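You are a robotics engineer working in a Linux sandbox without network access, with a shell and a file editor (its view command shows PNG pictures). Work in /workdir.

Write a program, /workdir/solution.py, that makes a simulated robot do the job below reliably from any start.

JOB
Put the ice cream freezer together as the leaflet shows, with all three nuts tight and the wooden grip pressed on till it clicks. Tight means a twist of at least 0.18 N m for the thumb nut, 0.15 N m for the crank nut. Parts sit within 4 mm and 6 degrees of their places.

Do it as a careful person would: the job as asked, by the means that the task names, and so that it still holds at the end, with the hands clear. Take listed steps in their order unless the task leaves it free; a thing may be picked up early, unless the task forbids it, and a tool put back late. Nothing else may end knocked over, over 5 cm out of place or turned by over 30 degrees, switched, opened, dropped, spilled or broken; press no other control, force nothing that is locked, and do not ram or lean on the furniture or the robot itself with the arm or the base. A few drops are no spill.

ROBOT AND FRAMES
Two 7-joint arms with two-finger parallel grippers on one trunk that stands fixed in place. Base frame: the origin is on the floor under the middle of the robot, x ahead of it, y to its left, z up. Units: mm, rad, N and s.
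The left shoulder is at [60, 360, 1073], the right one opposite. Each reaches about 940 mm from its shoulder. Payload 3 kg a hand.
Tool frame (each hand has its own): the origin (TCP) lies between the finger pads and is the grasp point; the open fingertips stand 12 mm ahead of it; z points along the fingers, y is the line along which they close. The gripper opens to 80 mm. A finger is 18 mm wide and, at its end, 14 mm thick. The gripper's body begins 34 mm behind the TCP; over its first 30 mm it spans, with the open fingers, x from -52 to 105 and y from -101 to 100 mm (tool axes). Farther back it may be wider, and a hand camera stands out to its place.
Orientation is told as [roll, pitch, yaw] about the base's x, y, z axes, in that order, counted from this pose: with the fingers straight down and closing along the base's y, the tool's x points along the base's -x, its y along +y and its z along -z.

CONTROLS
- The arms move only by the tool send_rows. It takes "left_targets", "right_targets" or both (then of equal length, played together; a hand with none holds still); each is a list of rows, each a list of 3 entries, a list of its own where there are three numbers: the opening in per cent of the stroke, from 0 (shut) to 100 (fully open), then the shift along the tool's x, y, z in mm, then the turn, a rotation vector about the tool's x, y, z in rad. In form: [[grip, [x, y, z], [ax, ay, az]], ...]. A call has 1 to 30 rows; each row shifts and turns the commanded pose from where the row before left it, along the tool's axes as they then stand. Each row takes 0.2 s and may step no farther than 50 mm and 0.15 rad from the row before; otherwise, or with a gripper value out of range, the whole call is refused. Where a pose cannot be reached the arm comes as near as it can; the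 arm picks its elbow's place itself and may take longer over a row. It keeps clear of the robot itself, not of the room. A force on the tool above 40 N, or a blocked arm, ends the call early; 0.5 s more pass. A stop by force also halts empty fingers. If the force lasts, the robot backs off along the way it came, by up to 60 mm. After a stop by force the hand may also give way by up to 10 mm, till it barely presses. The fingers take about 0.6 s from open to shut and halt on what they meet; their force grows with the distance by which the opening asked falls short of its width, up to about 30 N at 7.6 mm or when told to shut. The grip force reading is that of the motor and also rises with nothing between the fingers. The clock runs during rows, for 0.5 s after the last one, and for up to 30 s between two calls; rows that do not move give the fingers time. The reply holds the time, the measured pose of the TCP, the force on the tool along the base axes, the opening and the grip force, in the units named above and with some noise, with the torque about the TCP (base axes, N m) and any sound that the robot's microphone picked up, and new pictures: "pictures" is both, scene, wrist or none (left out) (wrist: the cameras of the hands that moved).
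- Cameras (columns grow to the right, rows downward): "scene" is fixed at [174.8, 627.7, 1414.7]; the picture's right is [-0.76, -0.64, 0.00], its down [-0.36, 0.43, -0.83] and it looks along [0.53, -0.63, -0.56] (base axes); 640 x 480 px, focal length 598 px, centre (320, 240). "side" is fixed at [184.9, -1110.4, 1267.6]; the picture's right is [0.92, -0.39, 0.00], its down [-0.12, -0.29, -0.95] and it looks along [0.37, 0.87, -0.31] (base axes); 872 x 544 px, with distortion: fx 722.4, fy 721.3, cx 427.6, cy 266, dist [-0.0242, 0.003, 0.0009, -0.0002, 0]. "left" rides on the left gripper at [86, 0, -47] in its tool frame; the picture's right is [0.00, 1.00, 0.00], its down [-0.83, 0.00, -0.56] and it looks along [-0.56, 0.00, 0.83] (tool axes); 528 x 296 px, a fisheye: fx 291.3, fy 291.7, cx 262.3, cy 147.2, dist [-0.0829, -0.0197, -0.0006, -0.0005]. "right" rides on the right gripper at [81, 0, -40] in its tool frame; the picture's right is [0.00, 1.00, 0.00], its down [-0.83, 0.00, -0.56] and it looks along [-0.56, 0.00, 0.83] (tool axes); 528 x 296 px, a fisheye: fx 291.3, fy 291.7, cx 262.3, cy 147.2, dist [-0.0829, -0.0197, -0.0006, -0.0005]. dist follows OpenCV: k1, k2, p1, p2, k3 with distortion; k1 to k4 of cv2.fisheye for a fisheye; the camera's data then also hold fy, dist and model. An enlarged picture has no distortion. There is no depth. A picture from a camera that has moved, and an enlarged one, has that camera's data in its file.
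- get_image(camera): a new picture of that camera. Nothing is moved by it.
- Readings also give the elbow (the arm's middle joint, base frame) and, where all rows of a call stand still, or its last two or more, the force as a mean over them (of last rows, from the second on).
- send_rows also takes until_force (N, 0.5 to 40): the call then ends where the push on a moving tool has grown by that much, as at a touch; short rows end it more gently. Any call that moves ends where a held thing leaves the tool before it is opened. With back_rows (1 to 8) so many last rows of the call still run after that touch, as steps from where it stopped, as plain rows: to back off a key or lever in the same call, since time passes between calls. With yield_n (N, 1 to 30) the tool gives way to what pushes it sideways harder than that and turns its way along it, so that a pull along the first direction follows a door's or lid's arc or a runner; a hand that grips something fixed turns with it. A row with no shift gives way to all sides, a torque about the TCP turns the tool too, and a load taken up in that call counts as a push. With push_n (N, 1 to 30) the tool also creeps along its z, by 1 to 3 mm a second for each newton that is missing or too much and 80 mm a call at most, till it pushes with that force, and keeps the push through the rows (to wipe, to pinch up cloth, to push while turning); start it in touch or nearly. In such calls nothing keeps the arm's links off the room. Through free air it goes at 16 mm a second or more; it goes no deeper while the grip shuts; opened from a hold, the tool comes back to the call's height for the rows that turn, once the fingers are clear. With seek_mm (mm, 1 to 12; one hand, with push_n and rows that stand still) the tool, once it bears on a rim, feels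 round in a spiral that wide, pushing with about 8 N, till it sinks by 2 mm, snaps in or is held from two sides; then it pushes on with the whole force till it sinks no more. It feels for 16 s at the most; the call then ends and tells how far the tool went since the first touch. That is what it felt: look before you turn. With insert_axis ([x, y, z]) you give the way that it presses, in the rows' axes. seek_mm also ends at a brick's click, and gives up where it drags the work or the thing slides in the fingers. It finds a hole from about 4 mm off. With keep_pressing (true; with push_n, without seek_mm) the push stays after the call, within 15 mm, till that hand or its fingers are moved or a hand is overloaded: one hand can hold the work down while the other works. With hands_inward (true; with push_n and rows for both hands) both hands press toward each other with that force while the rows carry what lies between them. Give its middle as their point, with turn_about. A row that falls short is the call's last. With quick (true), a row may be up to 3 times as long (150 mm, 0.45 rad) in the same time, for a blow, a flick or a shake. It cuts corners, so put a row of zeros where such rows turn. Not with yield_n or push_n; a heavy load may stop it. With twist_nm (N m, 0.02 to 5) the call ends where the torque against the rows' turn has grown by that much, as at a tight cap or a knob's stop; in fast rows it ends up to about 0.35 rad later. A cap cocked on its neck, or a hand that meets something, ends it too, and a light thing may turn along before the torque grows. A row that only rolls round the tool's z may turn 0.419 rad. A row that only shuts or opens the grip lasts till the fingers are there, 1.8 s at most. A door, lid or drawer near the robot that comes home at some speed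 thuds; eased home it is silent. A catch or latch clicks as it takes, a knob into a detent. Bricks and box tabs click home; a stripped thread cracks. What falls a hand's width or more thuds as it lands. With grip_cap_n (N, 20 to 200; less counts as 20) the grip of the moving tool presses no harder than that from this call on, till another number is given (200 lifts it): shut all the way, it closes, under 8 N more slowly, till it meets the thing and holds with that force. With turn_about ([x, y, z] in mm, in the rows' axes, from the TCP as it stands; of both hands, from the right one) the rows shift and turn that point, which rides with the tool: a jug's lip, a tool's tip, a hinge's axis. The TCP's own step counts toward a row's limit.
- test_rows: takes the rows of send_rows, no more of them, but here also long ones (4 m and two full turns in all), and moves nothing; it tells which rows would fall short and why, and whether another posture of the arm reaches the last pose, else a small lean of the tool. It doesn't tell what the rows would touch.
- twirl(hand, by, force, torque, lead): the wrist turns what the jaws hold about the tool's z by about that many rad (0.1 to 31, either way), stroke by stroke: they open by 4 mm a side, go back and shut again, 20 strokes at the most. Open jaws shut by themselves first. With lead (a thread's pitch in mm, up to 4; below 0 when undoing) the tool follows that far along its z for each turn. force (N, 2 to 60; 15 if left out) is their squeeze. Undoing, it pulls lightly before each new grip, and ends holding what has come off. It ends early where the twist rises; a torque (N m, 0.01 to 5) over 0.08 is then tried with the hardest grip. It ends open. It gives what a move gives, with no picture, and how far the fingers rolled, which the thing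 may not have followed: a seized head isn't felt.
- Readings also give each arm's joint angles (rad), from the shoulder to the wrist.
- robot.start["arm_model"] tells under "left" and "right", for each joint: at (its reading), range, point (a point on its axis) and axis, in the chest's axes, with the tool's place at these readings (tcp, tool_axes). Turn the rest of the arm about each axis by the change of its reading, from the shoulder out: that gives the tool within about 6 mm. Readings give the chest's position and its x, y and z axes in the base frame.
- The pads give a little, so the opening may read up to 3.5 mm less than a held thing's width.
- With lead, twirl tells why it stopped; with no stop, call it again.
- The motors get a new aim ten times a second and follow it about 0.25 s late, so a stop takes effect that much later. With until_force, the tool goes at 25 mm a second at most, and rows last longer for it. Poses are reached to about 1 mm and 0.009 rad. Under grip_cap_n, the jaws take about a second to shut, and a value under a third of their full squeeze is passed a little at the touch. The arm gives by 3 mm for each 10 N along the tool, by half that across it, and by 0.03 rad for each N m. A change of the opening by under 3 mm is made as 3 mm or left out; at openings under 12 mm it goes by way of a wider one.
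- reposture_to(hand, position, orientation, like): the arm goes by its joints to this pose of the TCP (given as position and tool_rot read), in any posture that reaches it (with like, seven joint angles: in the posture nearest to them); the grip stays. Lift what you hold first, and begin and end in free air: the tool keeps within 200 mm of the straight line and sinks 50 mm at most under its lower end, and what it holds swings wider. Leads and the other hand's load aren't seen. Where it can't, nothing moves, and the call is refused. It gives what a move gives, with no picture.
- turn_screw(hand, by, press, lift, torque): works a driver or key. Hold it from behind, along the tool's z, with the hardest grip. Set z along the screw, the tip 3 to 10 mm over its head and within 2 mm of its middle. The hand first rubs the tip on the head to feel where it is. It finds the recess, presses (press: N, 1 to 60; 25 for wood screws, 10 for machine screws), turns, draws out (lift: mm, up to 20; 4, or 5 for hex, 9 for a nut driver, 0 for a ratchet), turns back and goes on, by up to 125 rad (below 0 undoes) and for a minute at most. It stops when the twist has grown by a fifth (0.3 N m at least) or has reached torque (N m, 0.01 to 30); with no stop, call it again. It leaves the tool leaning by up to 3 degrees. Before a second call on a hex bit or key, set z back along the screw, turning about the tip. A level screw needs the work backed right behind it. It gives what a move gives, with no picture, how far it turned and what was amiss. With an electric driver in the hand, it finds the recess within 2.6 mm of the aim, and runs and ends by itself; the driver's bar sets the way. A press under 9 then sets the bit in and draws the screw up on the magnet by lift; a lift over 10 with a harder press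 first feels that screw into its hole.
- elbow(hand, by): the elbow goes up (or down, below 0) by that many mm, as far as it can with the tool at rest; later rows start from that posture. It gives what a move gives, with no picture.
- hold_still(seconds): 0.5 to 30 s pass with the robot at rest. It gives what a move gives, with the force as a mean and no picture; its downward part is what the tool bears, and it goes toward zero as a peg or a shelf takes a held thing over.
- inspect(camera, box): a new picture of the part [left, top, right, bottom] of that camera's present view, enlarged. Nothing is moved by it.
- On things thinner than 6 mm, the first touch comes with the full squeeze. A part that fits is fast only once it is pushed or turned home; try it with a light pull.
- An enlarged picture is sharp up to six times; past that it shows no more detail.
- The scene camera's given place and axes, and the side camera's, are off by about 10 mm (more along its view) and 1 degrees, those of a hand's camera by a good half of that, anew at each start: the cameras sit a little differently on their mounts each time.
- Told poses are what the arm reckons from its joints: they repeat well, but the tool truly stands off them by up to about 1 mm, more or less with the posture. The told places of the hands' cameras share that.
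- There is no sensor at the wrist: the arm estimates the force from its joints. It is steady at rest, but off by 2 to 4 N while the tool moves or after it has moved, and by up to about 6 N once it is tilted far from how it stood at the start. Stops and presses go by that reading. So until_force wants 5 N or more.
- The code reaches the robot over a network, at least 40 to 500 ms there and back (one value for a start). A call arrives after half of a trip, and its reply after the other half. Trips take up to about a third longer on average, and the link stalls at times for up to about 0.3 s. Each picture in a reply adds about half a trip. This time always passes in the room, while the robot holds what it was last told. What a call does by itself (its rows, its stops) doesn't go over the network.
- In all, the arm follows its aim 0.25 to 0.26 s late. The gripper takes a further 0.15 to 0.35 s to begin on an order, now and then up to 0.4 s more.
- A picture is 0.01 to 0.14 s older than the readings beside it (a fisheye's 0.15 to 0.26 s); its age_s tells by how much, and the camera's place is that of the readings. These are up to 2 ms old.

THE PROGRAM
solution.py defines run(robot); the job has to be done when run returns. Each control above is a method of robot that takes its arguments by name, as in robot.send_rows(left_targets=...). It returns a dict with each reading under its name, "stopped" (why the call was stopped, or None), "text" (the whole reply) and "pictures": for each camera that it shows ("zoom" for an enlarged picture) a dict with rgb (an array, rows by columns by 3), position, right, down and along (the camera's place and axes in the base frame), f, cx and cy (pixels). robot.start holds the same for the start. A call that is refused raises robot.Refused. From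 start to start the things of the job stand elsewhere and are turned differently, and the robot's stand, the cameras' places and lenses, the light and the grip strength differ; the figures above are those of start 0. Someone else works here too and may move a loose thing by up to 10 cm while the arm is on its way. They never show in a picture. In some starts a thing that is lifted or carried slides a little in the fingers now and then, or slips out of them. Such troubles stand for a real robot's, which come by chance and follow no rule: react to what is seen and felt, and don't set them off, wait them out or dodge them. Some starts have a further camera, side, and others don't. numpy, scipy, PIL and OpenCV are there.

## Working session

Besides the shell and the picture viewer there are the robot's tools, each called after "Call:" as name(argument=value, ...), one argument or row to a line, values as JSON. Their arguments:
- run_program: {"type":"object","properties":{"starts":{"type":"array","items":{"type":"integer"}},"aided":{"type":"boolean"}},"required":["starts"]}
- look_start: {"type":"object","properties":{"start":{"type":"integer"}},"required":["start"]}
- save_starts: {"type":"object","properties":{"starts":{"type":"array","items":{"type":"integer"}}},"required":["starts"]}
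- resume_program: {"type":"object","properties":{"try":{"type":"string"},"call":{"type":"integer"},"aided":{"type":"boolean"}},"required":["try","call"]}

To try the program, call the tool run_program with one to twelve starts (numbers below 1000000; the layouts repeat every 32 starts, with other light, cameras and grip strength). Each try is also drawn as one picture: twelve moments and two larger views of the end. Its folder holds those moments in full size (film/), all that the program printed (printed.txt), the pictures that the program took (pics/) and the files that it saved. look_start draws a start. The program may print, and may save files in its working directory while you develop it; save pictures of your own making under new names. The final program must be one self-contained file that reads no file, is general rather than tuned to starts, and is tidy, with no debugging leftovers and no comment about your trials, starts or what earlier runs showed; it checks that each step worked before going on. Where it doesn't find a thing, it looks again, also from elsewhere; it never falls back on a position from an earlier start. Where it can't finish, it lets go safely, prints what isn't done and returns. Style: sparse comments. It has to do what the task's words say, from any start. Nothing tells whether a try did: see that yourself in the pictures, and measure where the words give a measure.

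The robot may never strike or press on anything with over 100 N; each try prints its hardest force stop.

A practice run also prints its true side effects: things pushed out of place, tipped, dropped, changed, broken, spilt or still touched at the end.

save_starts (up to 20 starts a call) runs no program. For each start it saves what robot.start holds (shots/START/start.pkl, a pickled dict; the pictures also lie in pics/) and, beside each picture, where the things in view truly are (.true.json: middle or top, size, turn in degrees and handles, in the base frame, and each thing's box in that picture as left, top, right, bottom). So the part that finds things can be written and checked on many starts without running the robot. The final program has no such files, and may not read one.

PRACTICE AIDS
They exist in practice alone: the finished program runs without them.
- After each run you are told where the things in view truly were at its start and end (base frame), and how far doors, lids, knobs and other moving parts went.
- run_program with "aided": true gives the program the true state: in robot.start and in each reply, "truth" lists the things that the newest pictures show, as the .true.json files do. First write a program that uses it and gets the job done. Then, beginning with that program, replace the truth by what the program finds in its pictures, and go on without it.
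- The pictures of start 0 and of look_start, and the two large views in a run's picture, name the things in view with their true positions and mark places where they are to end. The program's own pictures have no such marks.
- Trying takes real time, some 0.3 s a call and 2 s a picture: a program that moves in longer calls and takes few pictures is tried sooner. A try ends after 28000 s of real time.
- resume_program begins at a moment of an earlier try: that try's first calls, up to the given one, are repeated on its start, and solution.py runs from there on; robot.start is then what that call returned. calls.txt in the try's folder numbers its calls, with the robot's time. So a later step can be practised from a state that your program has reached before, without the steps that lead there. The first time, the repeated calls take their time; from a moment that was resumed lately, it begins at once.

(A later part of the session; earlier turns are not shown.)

```bash
cd /workdir; sed -n 118,190p runs/030_start33/log.txt | cut -c1-260; sed -n 575,602p runs/030_start33/calls.txt | cut -c1-250
```

```text
671 c344   fit38 thumb nut agree 0.89 shift [-0.22  0.49 -0.16] turn [ 0.01 -0.01 -0.  ]
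681 c349   feel free [674.6 -73.8 902.1 y164.2 l0.3] off [ 0.43 -0.13 -0.77] F [ 0.1 -0.6  0.3] o 34.2
798 c374    TEXT ['fingers rolled: 0.0', 'strokes: 2', 'stopped: the twist at the wrist rose to the torque asked for']
798 c374   bears 0.19 True [674.0 -74.5 906.0 y123.9 l0.1]
820 c381 ===== mounting the thumb nut 21:05:53 128
831 c385 take right thumb nut [609.5 -209.4 740.0 y0.0 l0.0] tool [609.5 -209.4 755.0 y60.0 l0.0]
842 c388   fit39 thumb nut agree 0.99 shift [ 0.83 -0.49  0.68] turn [0.01 0.   0.  ]
846 c391   fit40 thumb nut agree 0.98 shift [ 0.1   0.03 -0.14] turn [ 0. -0. -0.]
850 c394   feel free [610.5 -209.9 755.7 y59.8 l0.2] off [ 0.04 -0.07  0.18] F [-0.2 -0.1 -1.4] o 41.0
852 c396   held 24.7 [-0.6  1.6  1.1] [0.2 0.2 -0.2 y-0.3 l0.3]
863 c404   fit41 thumb nut (held) agree 0.95 shift [ 0.55 -0.01 -0.11] turn [-0.16  0.02 -0.  ]
863 c404   fit42 tub agree 0.98 shift [ 0.77 -0.15 -0.98] turn [ 0.   -0.    0.18]
863 c404   in hand [-0.2 -0.3 -0.1 y-0.3 l0.3] goals [637.6 125.3 888.4 y-4.8 l0.0]
872 c410   feel TOUCH [637.9 125.8 903.9 y55.7 l0.3] off [0.1  0.2  4.43] F [-0.1  0.9 -0.4] o 24.7
881 c418   fit43 thumb nut agree 0.97 shift [0.16 0.31 0.06] turn [0.02 0.02 0.  ]
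881 c418   confirmed [0.16 0.32 0.06] [637.7 125.6 888.5 y-79.8 l0.0]
881 c418 ===== tightening the thumb nut 21:07:27 135
892 c422   feel free [675.0 -78.4 874.3 y100.4 l48.9] off [0.48 1.06 0.23] F [1.1 0.6 0.3] o 47.9
903 c429   fit44 thumb nut agree 0.93 shift [ 0.33 -1.3   0.37] turn [-0.   -0.01 -0.  ]
910 c432   feel free [638.5 124.2 903.0 y-17.0 l0.1] off [ 0.42 -0.1  -0.33] F [1.4 1.7 0.6] o 34.6
1033 c456    TEXT ['fingers rolled: 0.0', 'strokes: 2', 'stopped: the twist at the wrist rose to the torque asked for']
1033 c456   bears 0.19 True [639.2 125.1 907.1 y-59.3 l0.3]
1058 c463 ===== mounting the crank arm 21:14:11 136
1068 c467 take right crank arm [711.0 -198.2 740.0 y-78.2 l0.0] tool [716.4 -223.7 754.5 y-78.2 l0.0]
1077 c470   fit45 crank arm agree 0.96 shift [ 0.03 -0.74  1.  ] turn [ 0.   -0.01 -0.02]
1080 c473   fit46 crank arm agree 0.95 shift [-0.01  0.03  0.04] turn [ 0.01 -0.01  0.04]
1085 c475   feel free [716.6 -225.2 755.7 y-78.2 l0.1] off [ 0.23 -0.81  0.2 ] F [1.3 0.2 0. ] o 31.2
1091 c480   held 15.2 [-0.2  1.5  1.8] [0.6 -0.0 0.5 y0.2 l0.3]
1112 c490   fit47 crank arm (held) agree 0.95 shift [-0.24 -0.01  0.63] turn [-0.12  3.19  0.04]
1112 c490   fit48 dasher agree 0.86 shift [0.73 0.88 0.25] turn [-0.01  0.03 -0.75]
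1112 c490   in hand [0.1 0.0 1.3 y0.2 l3.2] goals [655.3 25.6 919.0 y-141.3 l0.0]
1121 c496   feel free [635.4 9.8 947.9 y-141.0 l3.5] off [-0.29 -0.1   0.31] F [-0.4  0.6  2.3] o 15.2
1123 c497   feel TOUCH [636.3 10.1 933.6 y-141.6 l3.3] off [0.61 0.2  4.01] F [-0.7 -1.4  1.7] o 15.2
1132 c505   fit49 crank arm agree 0.88 shift [-0.46  0.7  -0.3 ] turn [-0.29 -1.37 -0.22]
1132 c505   confirmed [-0.08  0.49  0.47] [655.2 26.1 919.4 y-141.5 l1.4]
1132 c505 ===== mounting the crank nut 21:16:13 144
1150 c509 take right crank nut [614.6 -287.0 740.0 y-0.0 l0.0] tool [614.6 -287.0 755.0 y45.0 l0.0]
1161 c512   fit50 crank nut agree 0.94 shift [ 0.49 -0.65  1.  ] turn [ 0.01 -0.    0.  ]
1164 c515   fit51 crank nut agree 0.94 shift [ 0.2   0.14 -0.43] turn [ 0.02 -0.03 -0.  ]
1167 c517   feel free [615.9 -287.1 755.7 y45.0 l0.1] off [0.59 0.41 0.12] F [-0.1  1.5  1.5] o 44.8
1170 c519   held 28.5 [0.4 2.8 1.5] [0.2 0.2 -0.2 y0.0 l0.0]
1181 c527   fit52 crank nut (held) agree 0.90 shift [ 0.48  0.01 -0.24] turn [-0.11  0.08 -0.  ]
1181 c527   fit53 dasher agree 1.00 shift [ 0.83  0.34 -0.35] turn [ 0.   -0.01  0.65]
1181 c527   in hand [-0.1 -0.1 0.0 y0.0 l0.1] goals [656.4 25.7 936.7 y24.3 l0.0]
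1190 c533   feel TOUCH [656.6 26.0 952.0 y69.3 l0.5] off [0.13 0.15 4.36] F [-0.8  0.   2. ] o 28.5
1199 c541   fit54 crank nut agree 0.95 shift [0.92 0.64 0.31] turn [0.01 0.02 0.  ]
1199 c541   confirmed [0.92 0.64 0.31] [657.3 26.4 937.0 y-80.7 l0.0]
1199 c541 ===== tightening the crank nut 21:18:08 151
1207 c547   fit55 crank arm agree 0.89 shift [ 1.15  0.28 -3.96] turn [ 4.17 -4.79  0.32]
1220 c550   feel free [594.6 -23.6 917.6 y39.5 l48.6] off [ 0.52 -0.04 -1.02] F [-0.5  1.1  0.6] o 44.5
1232 c557   fit56 crank nut agree 0.91 shift [-0.47 -2.07 -0.07] turn [-0.01  0.03  0.  ]
1241 c562   feel free [656.9 24.1 951.6 y-95.3 l0.0] off [ 0.04 -0.21  0.21] F [-1.6  1.1 -0.9] o 38.4
1374 c595    STOP stopped in row 15 (left hand): the held thing left the tool; the commanded pose is now the measured one
1377 c597 !!! While tightening the crank nut: stopped in row 15 (left hand): the held thing left the tool; the commanded pose is now the measured one.
1400 c606 search tub LOST 1.0
1412 c610 search tub [639.3 22.5 740.0 y-67.6 l0.0] 0.98
1425 c616   fit57 crank arm agree 0.44 shift [ 4.03 -0.02  5.06] turn [-2.92  1.62  2.05]
1425 c616 !!! While tightening the crank nut: the crank arm is not where it was expected.
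1456 c631   fit58 crank arm agree 0.35 shift [0.66 5.75 4.04] turn [ 2.63 -0.36 -4.33]
1456 c631 !!! While tightening the crank nut: the crank arm is not where it was expected.
1487 c646   fit59 crank arm agree 0.32 shift [1.27 6.02 2.64] turn [ 5.61 -4.97 -3.06]
1487 c646 !!! While tightening the crank nut: the crank arm is not where it was expected.
1518 c661   fit60 crank arm agree 0.35 shift [1.91 7.92 1.88] turn [ 3.73 -0.79 -4.27]
1518 c661 !!! While tightening the crank nut: the crank arm is not where it was expected.
1551 c677   fit61 crank arm agree 0.35 shift [0.88 5.38 3.43] turn [ 4.78 -4.68 -3.21]
1551 c677 !!! While tightening the crank nut: the crank arm is not where it was expected.
1551 c677 !!! Not done: tightening the crank nut, mounting the wooden grip, pressing the wooden grip on, setting the crank as shown
1565 c682 END
575 1281.9 s send_rows
576 1286.1 s send_rows
577 1290.3 s send_rows
578 1294.6 s send_rows
579 1299.0 s send_rows
580 1303.1 s send_rows
581 1307.1 s send_rows
582 1311.5 s send_rows
583 1315.5 s send_rows
584 1319.9 s send_rows
585 1323.9 s send_rows
586 1327.9 s send_rows
587 1332.2 s send_rows
588 1337.0 s send_rows
589 1342.0 s send_rows
590 1347.1 s send_rows
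591 1352.2 s send_rows
592 1357.5 s send_rows
593 1362.5 s send_rows
594 1367.9 s send_rows
595 1374.1 s send_rows
596 1375.4 s send_rows
597 1377.2 s send_rows
598 1378.6 s send_rows
599 1380.0 s send_rows
600 1381.5 s send_rows
601 1382.9 s send_rows
602 1388.6 s send_rows
```

```bash
cd /workdir; for s in 32 36 43 45 19 21; do echo == $s; sed -n '/===== tightening the crank nut/,/===== mounting the wooden/p' runs/030_start$s/log.txt | cut -c1-230 | head -22; done
```

```text
== 32
1126 c466 ===== tightening the crank nut 21:15:19 126
1134 c472   fit47 crank arm agree 0.93 shift [-0.53 -0.16  0.06] turn [-0.06  0.21 -0.38]
1147 c474   feel free [633.5 -59.1 919.5 y43.8 l48.9] off [ 0.13 -0.46  0.87] F [-1.4 -0.7 -0.5] o 44.8
1161 c481   fit48 crank nut agree 0.78 shift [ 2.2  -0.7  -0.25] turn [-0.  0. -0.]
1171 c486   feel free [692.0 -3.7 950.8 y-90.0 l0.4] off [-0.37 -0.1  -0.5 ] F [-1.5 -2.  -0.4] o 37.6
1331 c520    TEXT ['fingers rolled: 0.052', 'strokes: 3', 'stopped: the twist at the wrist rose to the torque asked for']
1331 c520   bears 0.16 True [693.5 -4.1 953.7 y-129.9 l0.3]
1372 c535   fit49 crank arm agree 0.95 shift [-0.64 -1.04 -0.26] turn [-0.3  -0.81 -4.3 ]
1372 c535 ===== mounting the wooden grip 21:24:03 137
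== 36
1147 c531 ===== tightening the crank nut 21:17:25 177
1154 c537   fit55 crank arm agree 0.95 shift [ 0.26  0.59 -0.2 ] turn [-0.3  -0.05  0.7 ]
1166 c539   feel free [602.1 -25.1 919.1 y44.2 l48.7] off [ 0.13  0.12 -0.39] F [-0.9 -0.3  1. ] o 44.5
1178 c546   fit56 crank nut agree 0.91 shift [ 1.07 -0.82 -0.46] turn [-0. -0. -0.]
1187 c551   feel free [660.7 29.8 950.4 y-90.3 l0.3] off [ 0.57 -0.02 -0.93] F [-1.   1.8  0. ] o 38.5
1319 c583    TEXT ['fingers rolled: 0.035', 'strokes: 2', 'stopped: the twist at the wrist rose to the torque asked for']
1319 c583   bears 0.16 True [659.9 30.1 953.5 y-118.6 l0.3]
1356 c598   fit57 crank arm agree 0.97 shift [-1.2   0.78  0.19] turn [ 0.   -0.42 -2.58]
1356 c598 ===== mounting the wooden grip 21:24:44 189
== 43
1565 c804 ===== tightening the crank nut 21:26:17 249
1571 c810   fit95 crank arm agree 0.96 shift [-0.15  0.36 -0.17] turn [ 0.35 -0.29 -0.1 ]
1584 c814   feel free [639.1 -76.1 918.6 y43.9 l48.9] off [ 0.15  0.25 -0.31] F [-1.4 -2.4  0.1] o 45.5
1595 c821   fit96 crank nut agree 0.92 shift [ 3.5  -0.91  0.72] turn [-0.02  0.03  0.  ]
1601 c823   feel free [698.6 -20.6 950.8 y-89.5 l0.1] off [-0.22 -0.06 -0.46] F [0.6 0.4 1.6] o 37.8
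1741 c858    TEXT ['fingers rolled: 0.035', 'strokes: 2', 'stopped: the twist at the wrist rose to the torque asked for']
1741 c858   bears 0.16 True [699.5 -21.0 953.5 y-117.9 l0.1]
1753 c862 !!! While tightening the crank nut: the fingers missed the crank nut.
1782 c877   fit97 crank arm agree 0.72 shift [-2.58  4.5   1.68] turn [-5.32  4.06 -5.04]
1794 c881   feel free [625.3 -72.7 926.0 y38.7 l48.5] off [0.29 0.16 0.64] F [ 0.4 -0.4  0.5] o 44.4
1806 c889   fit98 crank nut agree 0.96 shift [-0.53 -0.1  -6.15] turn [-0.01 -0.   -0.  ]
1813 c892   feel free [688.1 -23.7 944.8 y-93.5 l0.1] off [-0.49 -0.51 -0.25] F [ 0.2 -0.1 -0.7] o 36.8
1836 c900    STOP stopped in row 15 (left hand): the held thing left the tool; the commanded pose is now the measured one
1839 c902 !!! While tightening the crank nut: stopped in row 15 (left hand): the held thing left the tool; the commanded pose is now the measured one.
1849 c907    STOP stopped in row 24 (left hand): the arm was blocked (forearm on something outside); the commanded pose is now the measured one
1849 c907    TEXT ['the left forearm leant on something, up to 51 N']
1849 c907 !!! While tightening the crank nut: stopped in row 24 (left hand): the arm was blocked (forearm on something outside); the commanded pose is now the measured one.
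1850 c908    TEXT ['the left forearm leant on something, up to 15 N']
1851 c909    TEXT ['the left forearm leant on something, up to 13 N']
1852 c910    TEXT ['the left forearm leant on something, up to 14 N']
1853 c911    TEXT ['the left forearm leant on something, up to 14 N']
1855 c912    STOP stopped in row 4 (left hand): the arm was blocked (forearm on something outside); the commanded pose is now the measured one
== 45
1080 c552 ===== tightening the crank nut 21:15:37 149
1086 c558   fit55 crank arm agree 0.97 shift [ 0.2   0.7  -3.57] turn [ 3.79 -5.07 -0.28]
1099 c562   feel free [628.8 -40.6 917.8 y37.5 l48.8] off [-0.08  0.01 -0.54] F [-1.6  0.2 -0.1] o 45.2
1111 c569   fit56 crank nut agree 0.90 shift [1.84 1.78 0.34] turn [-0.01  0.02 -0.  ]
1118 c573   feel free [692.9 10.3 951.0 y-96.1 l0.0] off [-0.4  -0.11 -0.46] F [ 1.1 -0.6  1.1] o 37.6
1237 c603    STOP stopped in row 15 (left hand): the held thing left the tool; the commanded pose is now the measured one
1240 c605 !!! While tightening the crank nut: stopped in row 15 (left hand): the held thing left the tool; the commanded pose is now the measured one.
1261 c614 search tub LOST 1.0
1271 c618 search tub LOST 0.99
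1280 c622 search tub LOST 0.54
1287 c626 search tub LOST 0.97
1298 c630 search tub LOST 0
1309 c634 search tub LOST 0.99
1309 c634 !!! While tightening the crank nut: the tub is nowhere to be seen.
1323 c642 search tub LOST 0
1332 c646 search tub [672.0 12.8 740.0 y-93.2 l0.0] 0.96
1342 c652   fit57 crank arm agree 0.43 shift [3.99 2.88 1.38] turn [ 2.74 -5.42  0.43]
1342 c652 !!! While tightening the crank nut: the crank arm is not where it was expected.
1373 c668   fit58 crank arm agree 0.47 shift [ 4.44  3.25 -0.34] turn [ 3.55 -5.84 -1.38]
1373 c668 !!! While tightening the crank nut: the crank arm is not where it was expected.
1402 c683   fit59 crank arm agree 0.46 shift [ 5.43  4.5  -2.48] turn [ 4.06 -5.97  1.39]
1402 c683 !!! While tightening the crank nut: the crank arm is not where it was expected.
== 19
1322 c550 ===== tightening the crank nut 21:20:27 165
1332 c556   fit57 crank arm agree 0.96 shift [-0.27 -1.07 -0.08] turn [-0.48  0.45  0.3 ]
1344 c558   feel free [593.1 -15.3 917.6 y33.2 l48.5] off [-0.44 -0.28 -0.59] F [-3.8  0.3  1. ] o 44.6
1359 c566   fit58 crank nut agree 0.91 shift [ 1.35  0.48 -0.16] turn [-0.01  0.03 -0.  ]
1369 c571   feel free [661.7 28.4 950.7 y-101.3 l0.2] off [ 0.2   0.05 -0.21] F [-1.3  0.   1.9] o 37.5
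1497 c600    STOP stopped in row 15 (left hand): the held thing left the tool; the commanded pose is now the measured one
1501 c602 !!! While tightening the crank nut: stopped in row 15 (left hand): the held thing left the tool; the commanded pose is now the measured one.
1527 c611 search tub LOST 1.0
1539 c615 search tub [641.0 31.8 740.0 y-85.5 l0.0] 1.0
1552 c621   fit59 crank arm agree 0.60 shift [ 7.44 -8.81  3.03] turn [-3.95  5.7  -0.88]
1564 c623   feel free [583.0 -21.7 926.5 y42.9 l48.7] off [0.24 0.44 0.08] F [-3.  -0.1 -1.4] o 44.6
1580 c631   fit60 crank nut agree 0.95 shift [ 0.66 -0.36 -5.79] turn [ 0.02 -0.01  0.  ]
1589 c636   feel free [643.5 31.2 945.9 y-100.0 l0.5] off [ 0.45 -0.26  0.85] F [ 1.4 -0.4 -0.1] o 38.2
1604 c642    STOP stopped in row 15 (left hand): the held thing left the tool; the commanded pose is now the measured one
1607 c644 !!! While tightening the crank nut: stopped in row 15 (left hand): the held thing left the tool; the commanded pose is now the measured one.
1632 c653 search tub LOST 0.46
1644 c657 search tub [620.7 35.0 740.0 y-87.5 l0.0] 1.0
1657 c663   fit61 crank arm agree 0.58 shift [ 8.03 -8.32  3.13] turn [ 0.83 -2.1   1.41]
1672 c667   feel free [569.5 -25.8 928.3 y50.2 l48.6] off [0.3  0.38 0.38] F [-1.7 -0.4 -0.3] o 44.6
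1687 c675   fit62 crank nut agree 0.91 shift [-0.67 -0.04 -0.09] turn [ 0.02 -0.02 -0.  ]
1697 c680   feel free [622.4 34.6 945.7 y-100.7 l0.2] off [0.39 0.09 0.75] F [ 0.6  1.3 -0.1] o 37.7
1716 c687    STOP stopped in row 15 (left hand): the held thing left the tool; the commanded pose is now the measured one
== 21
1218 c597 ===== tightening the crank nut 21:20:41 232
1224 c603   fit73 crank arm agree 0.96 shift [ 0.16 -0.13 -0.09] turn [-0.39 -0.08  0.12]
1238 c608   feel free [630.4 -55.6 919.1 y43.4 l48.6] off [0.11 0.13 0.43] F [-1.6 -2.2  0.4] o 44.6
1248 c615   fit74 crank nut agree 0.93 shift [-0.44  1.05  0.12] turn [0.01 0.02 0.  ]
1256 c620   feel free [687.0 0.5 950.4 y-90.9 l0.1] off [-0.55  0.46 -0.77] F [ 1.  -0.6  1.4] o 37.6
1397 c654    TEXT ['fingers rolled: 0.035', 'strokes: 2', 'stopped: the twist at the wrist rose to the torque asked for']
1397 c654   bears 0.16 True [687.4 -0.9 954.0 y-118.6 l0.6]
1413 c657    STOP stopped in row 14 (left hand): the held thing left the tool; the commanded pose is now the measured one
1415 c659 !!! While tightening the crank nut: stopped in row 14 (left hand): the held thing left the tool; the commanded pose is now the measured one.
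1443 c674   fit75 crank arm agree 0.94 shift [-1.41  1.5   3.69] turn [-3.9   4.12 -2.93]
1455 c676   feel free [614.4 -59.2 926.9 y40.4 l48.8] off [ 1.08 -0.11  0.41] F [ 0.8 -0.9  0.4] o 44.6
1467 c684   fit76 crank nut agree 0.90 shift [ 0.02  0.65 -4.61] turn [ 0.01 -0.01 -0.  ]
1474 c689   feel free [673.3 -5.5 946.5 y-93.5 l0.3] off [-0.1  -0.07 -0.05] F [0.2 0.2 0.5] o 38.0
1483 c692    STOP stopped in row 11 (left hand): the held thing left the tool; the commanded pose is now the measured one
1486 c694 !!! While tightening the crank nut: stopped in row 11 (left hand): the held thing left the tool; the commanded pose is now the measured one.
1506 c703 search tub [653.6 -11.1 740.0 y-107.2 l0.0] 1.0
1516 c709   fit77 crank arm agree 0.53 shift [4.97 1.48 5.97] turn [ 0.96 -5.7  -2.38]
1528 c713   feel free [579.4 -21.5 927.5 y8.8 l48.8] off [-0.75  0.85 -0.49] F [-0.3 -0.9  2.1] o 44.6
1543 c722   fit78 crank nut agree 0.96 shift [-0.44 -0.67 -0.1 ] turn [ 0.02 -0.01 -0.  ]
1550 c727   feel free [653.8 -10.1 945.8 y-126.0 l0.3] off [ 0.13 -0.44 -0.18] F [ 0.1 -1.   1.1] o 38.0
1582 c737    STOP stopped in row 16 (left hand): the held thing left the tool; the commanded pose is now the measured one
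1584 c739 !!! While tightening the crank nut: stopped in row 16 (left hand): the held thing left the tool; the commanded pose is now the measured one.
```

View /workdir/runs/030_start33/film.png

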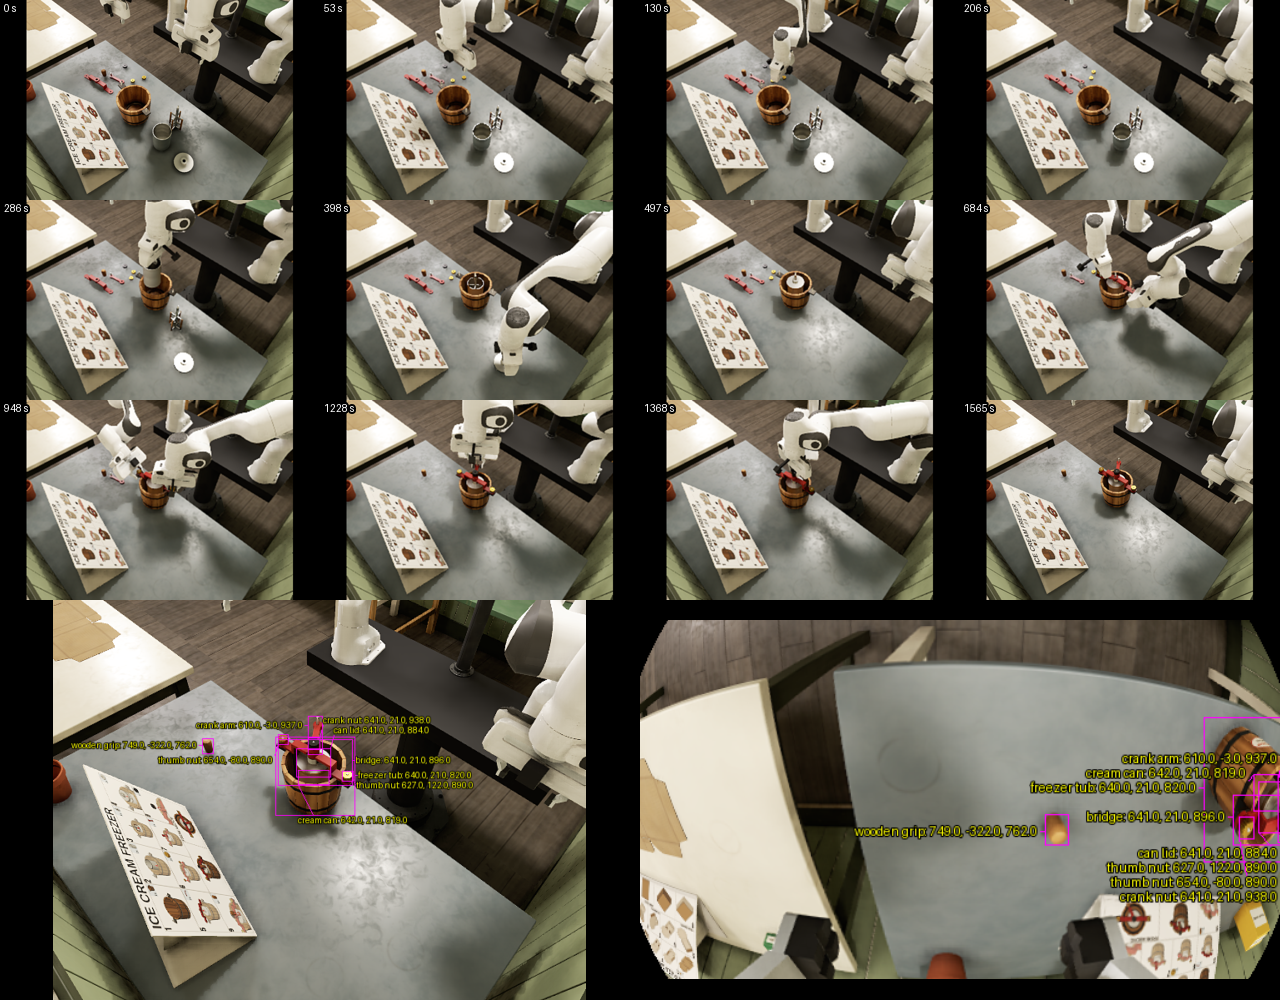

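```bash
cd /workdir; grep -rhoE "stopped: [^'\\\\]*" runs/*/log.txt runs/*/printed.txt 2>/dev/null | sed -E 's/[0-9]+(\.[0-9]+)?/N/g' | sort | uniq -c | sort -rn | head -20; ls runs | awk -F_ '{print $1}' | uniq -c | tr '\n' ' '; ls dev
```

```text
     21 stopped: the twist at the wrist rose to the torque asked for
      4 stopped: it turns too hard, or the strokes slip, at about N N m
      1 stopped: the grip shut on nothing
      1 002       1 004       1 005       1 006       1 007       1 008       1 009       1 010       1 011       1 012       1 013       8 014       1 015       1 016       1 017       1 018       1 019       1 020       1 021       1 022       2 023       4 024      12 025       1 026       1 027       1 028      12 029      12 030 base.py
build.py
cal0.py
cal1.pkl
cal1.py
cal2.py
cal3.pkl
cal3.py
cal4.py
cal5.pkl
cal5.py
col1.py
dimfit.py
dims1.py
dims2.py
dims3.py
dims4.py
e1.py
e2.py
e3.py
e4.py
e5.py
e6.py
ed.py
exp_drop.py
fake.py
leaf1.py
lib.py
mont.py
par1.pkl
par2.pkl
par3.pkl
per1.py
per2.py
scan1.py
scan2.py
scan3.py
scan4.py
tw.py
vis0.py
xh.py
z_debug.py
```

```bash
cd /workdir; grep -rl "rolled" runs/0[012]*/printed.txt runs/0[012]*/log.txt 2>/dev/null | head -20; for f in $(grep -rl "rolled" runs/0[012]*/printed.txt 2>/dev/null | tail -4); do echo $f; cut -c1-220 $f | tail -25; done
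```

```text
runs/009_start0/printed.txt
runs/010_start0/printed.txt
runs/013_start0/printed.txt
runs/027_start4/printed.txt
runs/028_start4/printed.txt
runs/010_start0/printed.txt
r 243.4 [697.2, -101.4, 897.9] [0.0, 0.007, -1.705] F [-0.7, -0.2, -2.0] M [-0.09, -0.12, 0.01] o 39.3 0.1  ['fingers rolled: 14.992', 'strokes: 6']
  TRUE thumb nut [697.0, -102.0, 892.0] -135.0 0 [884.0, 900.0]
[0.597, 0.63, -0.251, 1.639, 0.197, 0.894, 1.972]
r 306.3 [697.3, -101.5, 896.0] [0.005, 0.002, -1.006] F [-0.6, -0.7, -2.0] M [-0.09, -0.16, -0.17] o 39.9 0.0  ['fingers rolled: 14.992', 'strokes: 6']
  TRUE thumb nut [697.0, -101.0, 890.0] 79.0 0 [882.0, 898.0]
[0.485, 0.62, -0.119, 1.642, 0.094, 0.88, 1.333]
r 335.3 [697.4, -100.5, 893.9] [0.005, -0.01, 1.335] F [0.2, -0.4, -2.0] M [-0.19, -0.08, -0.14] o 0.0 23.6 the grip shut on nothing ['fingers rolled: 0.716', 'strokes: 2', 'stopped: the grip shut on nothing']
  TRUE thumb nut [658.0, -113.0, 890.0] 59.0 0 [882.0, 898.0]
[0.131, 0.646, 0.3, 1.637, -0.215, 0.89, -0.826]
  TRUE bridge [680.0, -12.0, 896.0] -102.0 0 [875.0, 917.0]
  TRUE freezer tub [680.0, -13.0, 820.0] -102.0 0 [740.0, 901.0]
  TRUE dasher [680.0, -12.0, 854.0] -105.0 0 [763.0, 945.0]
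runs/013_start0/printed.txt
tw 0.15
r 270.4 [696.1, -101.0, 899.2] [-0.002, 0.003, 2.346] F [-0.8, -0.2, -1.1] M [0.0, -0.09, -0.16] o 24.9 29.8  []
r 272.3 [696.3, -101.2, 899.2] [0.0, 0.004, 2.236] F [-1.2, -0.7, -1.8] M [0.06, -0.1, -0.29] o 24.6 30.1 stopped in row 5 (right hand): the torque grew by the amount []
  TRUE thumb nut [696.0, -101.0, 890.0] 52.0 0 [882.0, 898.0]
r 273.9 [696.3, -101.2, 899.2] [0.0, 0.004, 2.237] F [-1.0, -0.7, -1.9] M [0.03, -0.08, -0.18] o 33.6 0.0  []
tw 0.25
r 275.1 [696.3, -101.2, 899.2] [0.0, 0.002, 2.237] F [-1.1, -0.6, -1.8] M [0.03, -0.11, -0.15] o 24.6 29.8  []
r 276.1 [696.5, -101.4, 899.2] [0.0, 0.004, 2.213] F [0.6, 0.2, -1.8] M [0.03, 0.06, -0.35] o 24.6 29.8 stopped in row 3 (right hand): the torque grew by the amount []
  TRUE thumb nut [696.0, -101.0, 890.0] 51.0 0 [882.0, 898.0]
r 277.4 [696.5, -101.3, 899.3] [0.0, 0.004, 2.222] F [0.4, 0.0, -1.5] M [0.01, 0.07, -0.08] o 33.6 0.1  []
tw 0.35
r 278.6 [696.5, -101.3, 899.3] [0.0, 0.004, 2.222] F [0.6, 0.3, -1.5] M [0.0, 0.08, -0.08] o 24.6 29.9  []
r 279.9 [696.5, -101.4, 899.3] [0.0, 0.004, 2.163] F [-0.9, 0.8, -1.8] M [-0.09, -0.01, -0.05] o 24.6 29.9 stopped in row 3 (right hand): the torque grew by the amount []
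  TRUE thumb nut [696.0, -101.0, 890.0] 49.0 0 [882.0, 898.0]
r 281.5 [696.6, -101.5, 899.3] [0.0, 0.004, 2.163] F [-0.7, 0.5, -1.7] M [-0.1, 0.0, -0.01] o 33.6 0.1  []
tw 0.5
r 282.7 [696.6, -101.5, 899.3] [0.0, 0.004, 2.163] F [-0.4, 0.4, -1.6] M [-0.07, 0.01, -0.01] o 24.6 29.7  []
r 286.1 [696.2, -101.5, 899.5] [0.002, 0.002, 1.874] F [-1.9, -0.9, -1.7] M [0.01, -0.12, 0.12] o 25.2 29.9  []
  TRUE thumb nut [696.0, -101.0, 890.0] 48.0 0 [882.0, 898.0]
r 287.3 [696.2, -101.4, 899.5] [0.002, 0.002, 1.866] F [-1.6, -0.5, -1.9] M [0.01, -0.13, -0.07] o 33.3 0.1  []
r 288.1 [696.0, -101.6, 899.2] [-0.005, -0.002, 1.85] F [-0.4, -0.3, -2.1] M [-0.02, -0.01, -0.06] o 33.3 0.2  []
r 294.8 [696.2, -101.3, 899.5] [-0.002, -0.003, 1.346] F [-0.7, 0.1, -2.3] M [0.02, -0.09, -0.09] o 39.6 0.2  ['fingers rolled: 0.506', 'strokes: 1']
  TRUE thumb nut [696.0, -101.0, 890.0] 48.0 0 [882.0, 898.0]
r 300.7 [696.5, -101.6, 899.5] [0.0, -0.004, 0.85] F [-1.1, -0.9, -1.9] M [-0.05, -0.16, 0.02] o 39.6 0.0  ['fingers rolled: 0.506', 'strokes: 1']
  TRUE thumb nut [697.0, -101.0, 890.0] 48.0 0 [882.0, 898.0]
runs/027_start4/printed.txt
f2 t653 yaw 1.550 Mz -0.01 o 39.2 0.1  ['fingers rolled: 0.803', 'strokes: 1'] nut [708.0, -57.0, 890.0] yaw 90.0
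f2 t662 yaw 1.550 Mz 0.04 o 38.9 0.0  ['fingers rolled: 0.803', 'strokes: 1'] nut [708.0, -57.0, 890.0] yaw 44.0
f2 t670 yaw 1.553 Mz -0.08 o 40.3 0.1  ['fingers rolled: 0.803', 'strokes: 1'] nut [708.0, -57.0, 890.0] yaw 22.0
f2 t692 yaw 1.723 Mz 0.06 o 38.9 0.0  ['fingers rolled: 0.803', 'strokes: 3'] nut [707.0, -58.0, 890.0] yaw 19.0
f4 t720 yaw 2.121 Mz 0.01 o 39.8 0.1  ['fingers rolled: 0.803', 'strokes: 4'] nut [707.0, -58.0, 890.0] yaw 17.0
f4 t742 yaw 1.890 Mz -0.16 o 39.2 0.0  ['fingers rolled: 0.803', 'strokes: 3'] nut [707.0, -59.0, 890.0] yaw 16.0
f8 t764 yaw 1.586 Mz -0.07 o 39.8 0.0  ['fingers rolled: 0.803', 'strokes: 3'] nut [707.0, -59.0, 890.0] yaw 15.0
f8 t786 yaw 1.682 Mz 0.05 o 39.8 0.1  ['fingers rolled: 0.803', 'strokes: 3'] nut [707.0, -59.0, 890.0] yaw 14.0
f12 t808 yaw 1.592 Mz 0.0 o 39.5 0.0  ['fingers rolled: 0.803', 'strokes: 3'] nut [707.0, -59.0, 890.0] yaw 14.0
f12 t831 yaw 1.591 Mz -0.02 o 39.5 0.0  ['fingers rolled: 0.803', 'strokes: 3'] nut [707.0, -60.0, 890.0] yaw 14.0
f16 t853 yaw 1.996 Mz -0.14 o 39.5 0.1  ['fingers rolled: 0.803', 'strokes: 3'] nut [707.0, -60.0, 890.0] yaw 14.0
f16 t875 yaw 1.585 Mz 0.04 o 39.5 0.0  ['fingers rolled: 0.803', 'strokes: 3'] nut [706.0, -61.0, 890.0] yaw 13.0
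f22 t890 yaw 1.913 Mz -0.05 o 38.9 0.0 it turns too hard, or the strokes slip, at about 0.28 N m ['fingers rolled: 0.454', 'strokes: 2', 'stopped: it turns too hard, or the strokes slip, at about 0.28 N m'] nut [707.0, -
f22 t905 yaw 2.014 Mz 0.06 o 39.5 0.1 it turns too hard, or the strokes slip, at about 0.27 N m ['fingers rolled: 0.367', 'strokes: 2', 'stopped: it turns too hard, or the strokes slip, at about 0.27 N m'] nut [706.0, -6
f30 t920 yaw 2.340 Mz -0.07 o 38.9 0.0 it turns too hard, or the strokes slip, at about 0.21 N m ['fingers rolled: 0.017', 'strokes: 2', 'stopped: it turns too hard, or the strokes slip, at about 0.21 N m'] nut [707.0, -
f30 t935 yaw 2.013 Mz 0.05 o 39.5 0.1 it turns too hard, or the strokes slip, at about 0.29 N m ['fingers rolled: 0.367', 'strokes: 2', 'stopped: it turns too hard, or the strokes slip, at about 0.29 N m'] nut [707.0, -6
tq0.15 t950 yaw 2.006 Mz 0.05 o 39.5 0.0 the twist at the wrist rose to the torque asked for ['fingers rolled: 0.244', 'strokes: 2', 'stopped: the twist at the wrist rose to the torque asked for'] nut [706.0, -62.0, 890.
tq0.2 t964 yaw 1.997 Mz 0.05 o 39.5 0.0 the twist at the wrist rose to the torque asked for ['fingers rolled: 0.332', 'strokes: 2', 'stopped: the twist at the wrist rose to the torque asked for'] nut [706.0, -62.0, 890.0
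tq0.3 t974 yaw 1.550 Mz -0.05 o 39.5 0.1  ['fingers rolled: 0.803', 'strokes: 1'] nut [706.0, -62.0, 890.0] yaw 12.0
fast t978 yaw 1.544 Mz -0.14 o 24.4 22.4  [] nut [706.0, -63.0, 890.0] yaw 12.0
fast t983 yaw 1.550 Mz -0.02 o 24.4 21.8  [] nut [706.0, -63.0, 890.0] yaw 12.0
fast t988 yaw 1.550 Mz -0.02 o 24.4 22.3  [] nut [706.0, -63.0, 890.0] yaw 12.0
fast t992 yaw 1.548 Mz 0.17 o 24.6 22.2  [] nut [706.0, -63.0, 890.0] yaw 12.0
fast t997 yaw 1.552 Mz -0.09 o 24.4 22.2  [] nut [706.0, -63.0, 890.0] yaw 12.0
fast t1002 yaw 1.548 Mz -0.08 o 24.6 21.7  [] nut [706.0, -63.0, 890.0] yaw 12.0
runs/028_start4/printed.txt
free tq0.12 t660 1.74 - ['rolled: 0.593', ' 1'] nut [708.0, -58.0, 890.0] yaw -178.0
free tw0.1 t665 2.27 stopped in row 3 (right hand): the torque grew by the amount asked; the com [] nut [708.0, -58.0, 890.0] yaw 177.0
free tw0.15 t672 1.71 - [] nut [708.0, -58.0, 890.0] yaw 140.0
free tw0.15 t678 1.71 - [] nut [708.0, -58.0, 890.0] yaw 104.0
free tw0.2 t684 1.71 - [] nut [708.0, -58.0, 890.0] yaw 68.0
long t694 0.86 - [] nut [707.0, -58.0, 890.0] yaw 16.0
long t701 0.85 - [] nut [707.0, -58.0, 890.0] yaw 4.0
long t708 0.85 - [] nut [707.0, -58.0, 890.0] yaw 0.0
long t715 0.85 - [] nut [707.0, -58.0, 890.0] yaw -1.0
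long t723 0.85 - [] nut [707.0, -58.0, 890.0] yaw -2.0
long t730 0.85 - [] nut [707.0, -58.0, 890.0] yaw -2.0
tq0.18 t748 2.31 ROSE ['rolled: 0.017', ' 2'] nut [708.0, -58.0, 890.0] yaw -2.0
tq0.2 t763 2.31 ROSE ['rolled: 0.017', ' 2'] nut [708.0, -58.0, 890.0] yaw -2.0
tq0.22 t778 2.30 ROSE ['rolled: 0.017', ' 2'] nut [708.0, -58.0, 890.0] yaw -2.0
tq0.24 t796 1.54 - ['rolled: 0.803', ' 2'] nut [707.0, -59.0, 890.0] yaw -2.0
tq0.26 t812 2.27 ROSE ['rolled: 0.017', ' 2'] nut [707.0, -59.0, 890.0] yaw -2.0
tq0.28 t830 1.50 - ['rolled: 0.803', ' 2'] nut [707.0, -59.0, 890.0] yaw -2.0
tw0.15 t836 2.32 stopped in row 2 (right hand): the torque grew by the amount asked; the com [] nut [707.0, -59.0, 890.0] yaw -2.0
tw0.2 t841 2.31 stopped in row 3 (right hand): the torque grew by the amount asked; the com [] nut [707.0, -59.0, 890.0] yaw -2.0
tw0.2 t845 2.27 stopped in row 3 (right hand): the torque grew by the amount asked; the com [] nut [707.0, -59.0, 890.0] yaw -2.0
tw0.25 t850 2.16 stopped in row 3 (right hand): the torque grew by the amount asked; the com [] nut [707.0, -60.0, 890.0] yaw -3.0
tw0.25 t855 2.29 stopped in row 3 (right hand): the torque grew by the amount asked; the com [] nut [706.0, -60.0, 890.0] yaw -3.0
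tw0.3 t860 2.26 stopped in row 3 (right hand): the torque grew by the amount asked; the com [] nut [706.0, -60.0, 890.0] yaw -3.0
tw0.3 t865 2.26 stopped in row 3 (right hand): the torque grew by the amount asked; the com [] nut [706.0, -60.0, 890.0] yaw -3.0
tw0.35 t872 1.65 stopped in row 10 (right hand): the torque grew by the amount asked; the co [] nut [706.0, -60.0, 890.0] yaw -3.0
```

```bash
cd /workdir; sed -n 900,912p runs/030_start43/calls.txt; ls runs/030_start43/film runs/030_start43/pics | tail -18; grep -n "!!!" runs/030_start43/log.txt | cut -c1-200; tail -12 runs/030_start43/log.txt | cut -c1-200
```

```text
900 1836.0 s send_rows
901 1837.2 s send_rows
902 1838.8 s send_rows
903 1839.8 s send_rows
904 1841.0 s send_rows
905 1842.2 s send_rows
906 1843.4 s send_rows
907 1848.8 s send_rows
908 1850.0 s send_rows
909 1850.8 s send_rows
910 1851.8 s send_rows
911 1852.6 s send_rows
912 1854.6 s send_rows
861_zoom.json
861_zoom.png
864_zoom.json
864_zoom.png
872_zoom.json
872_zoom.png
875_zoom.json
875_zoom.png
927_zoom.json
927_zoom.png
931_zoom.json
931_zoom.png
934_zoom.json
934_zoom.png
943_zoom.json
943_zoom.png
946_zoom.json
946_zoom.png
25:153 c62 !!! While drawing the tub within reach: the bridge is not where it was expected.
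32:204 c81 !!! While drawing the tub within reach: the right hand falls short of its aim.
37:212 c88 !!! While drawing the tub within reach: the right hand falls short of its aim.
44:247 c108 !!! While drawing the tub within reach: the right hand falls short of its aim.
49:252 c115 !!! While drawing the tub within reach: the right hand falls short of its aim.
172:954 c515 !!! While mounting the thumb nut: the thumb nut does not go on.
220:1190 c618 !!! While mounting the thumb nut: the left hand falls short of its aim.
279:1753 c862 !!! While tightening the crank nut: the fingers missed the crank nut.
285:1839 c902 !!! While tightening the crank nut: stopped in row 15 (left hand): the held thing left the tool; the commanded pose is now the measured one.
288:1849 c907 !!! While tightening the crank nut: stopped in row 24 (left hand): the arm was blocked (forearm on something outside); the commanded pose is now the measured one.
295:1855 c912 !!! While tightening the crank nut: stopped in row 4 (left hand): the arm was blocked (forearm on something outside); the commanded pose is now the measured one.
302:1860 c917 !!! While tightening the crank nut: stopped in row 5 (left hand): the arm was blocked (forearm on something outside); the commanded pose is now the measured one.
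309:1865 c922 !!! While tightening the crank nut: stopped in row 4 (left hand): the arm was blocked (forearm on something outside); the commanded pose is now the measured one.
310:1865 c922 !!! Not done: tightening the crank nut, mounting the wooden grip, pressing the wooden grip on, setting the crank as shown
1865 c922    TEXT ['the left forearm leant on something, up to 20 N', 'hardest press of base, trunk or arm so far: 40 N']
1865 c922 !!! While tightening the crank nut: stopped in row 4 (left hand): the arm was blocked (forearm on something outside); the commanded pose is now the measured one.
1865 c922 !!! Not done: tightening the crank nut, mounting the wooden grip, pressing the wooden grip on, setting the crank as shown
1866 c923    TEXT ['the left forearm leant on something, up to 13 N', 'hardest press of base, trunk or arm so far: 40 N']
1867 c924    TEXT ['the left forearm leant on something, up to 7 N', 'hardest press of base, trunk or arm so far: 40 N']
1868 c925    TEXT ['the left forearm leant on something, up to 7 N', 'hardest press of base, trunk or arm so far: 40 N']
1869 c926    TEXT ['the left forearm leant on something, up to 6 N', 'hardest press of base, trunk or arm so far: 40 N']
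1870 c927    STOP stopped in row 4 (left hand): the arm was blocked (forearm on something outside); the commanded pose is now the measured one
1870 c927    TEXT ['the left forearm leant on something, up to 39 N', 'hardest press of base, trunk or arm so far: 40 N']
1871 c928    STOP stopped in row 2 (left hand): the arm was blocked (forearm on something outside); the commanded pose is now the measured one
1871 c928    TEXT ['the left forearm leant on something, up to 16 N', 'hardest press of base, trunk or arm so far: 40 N']
1871 c928 END
```

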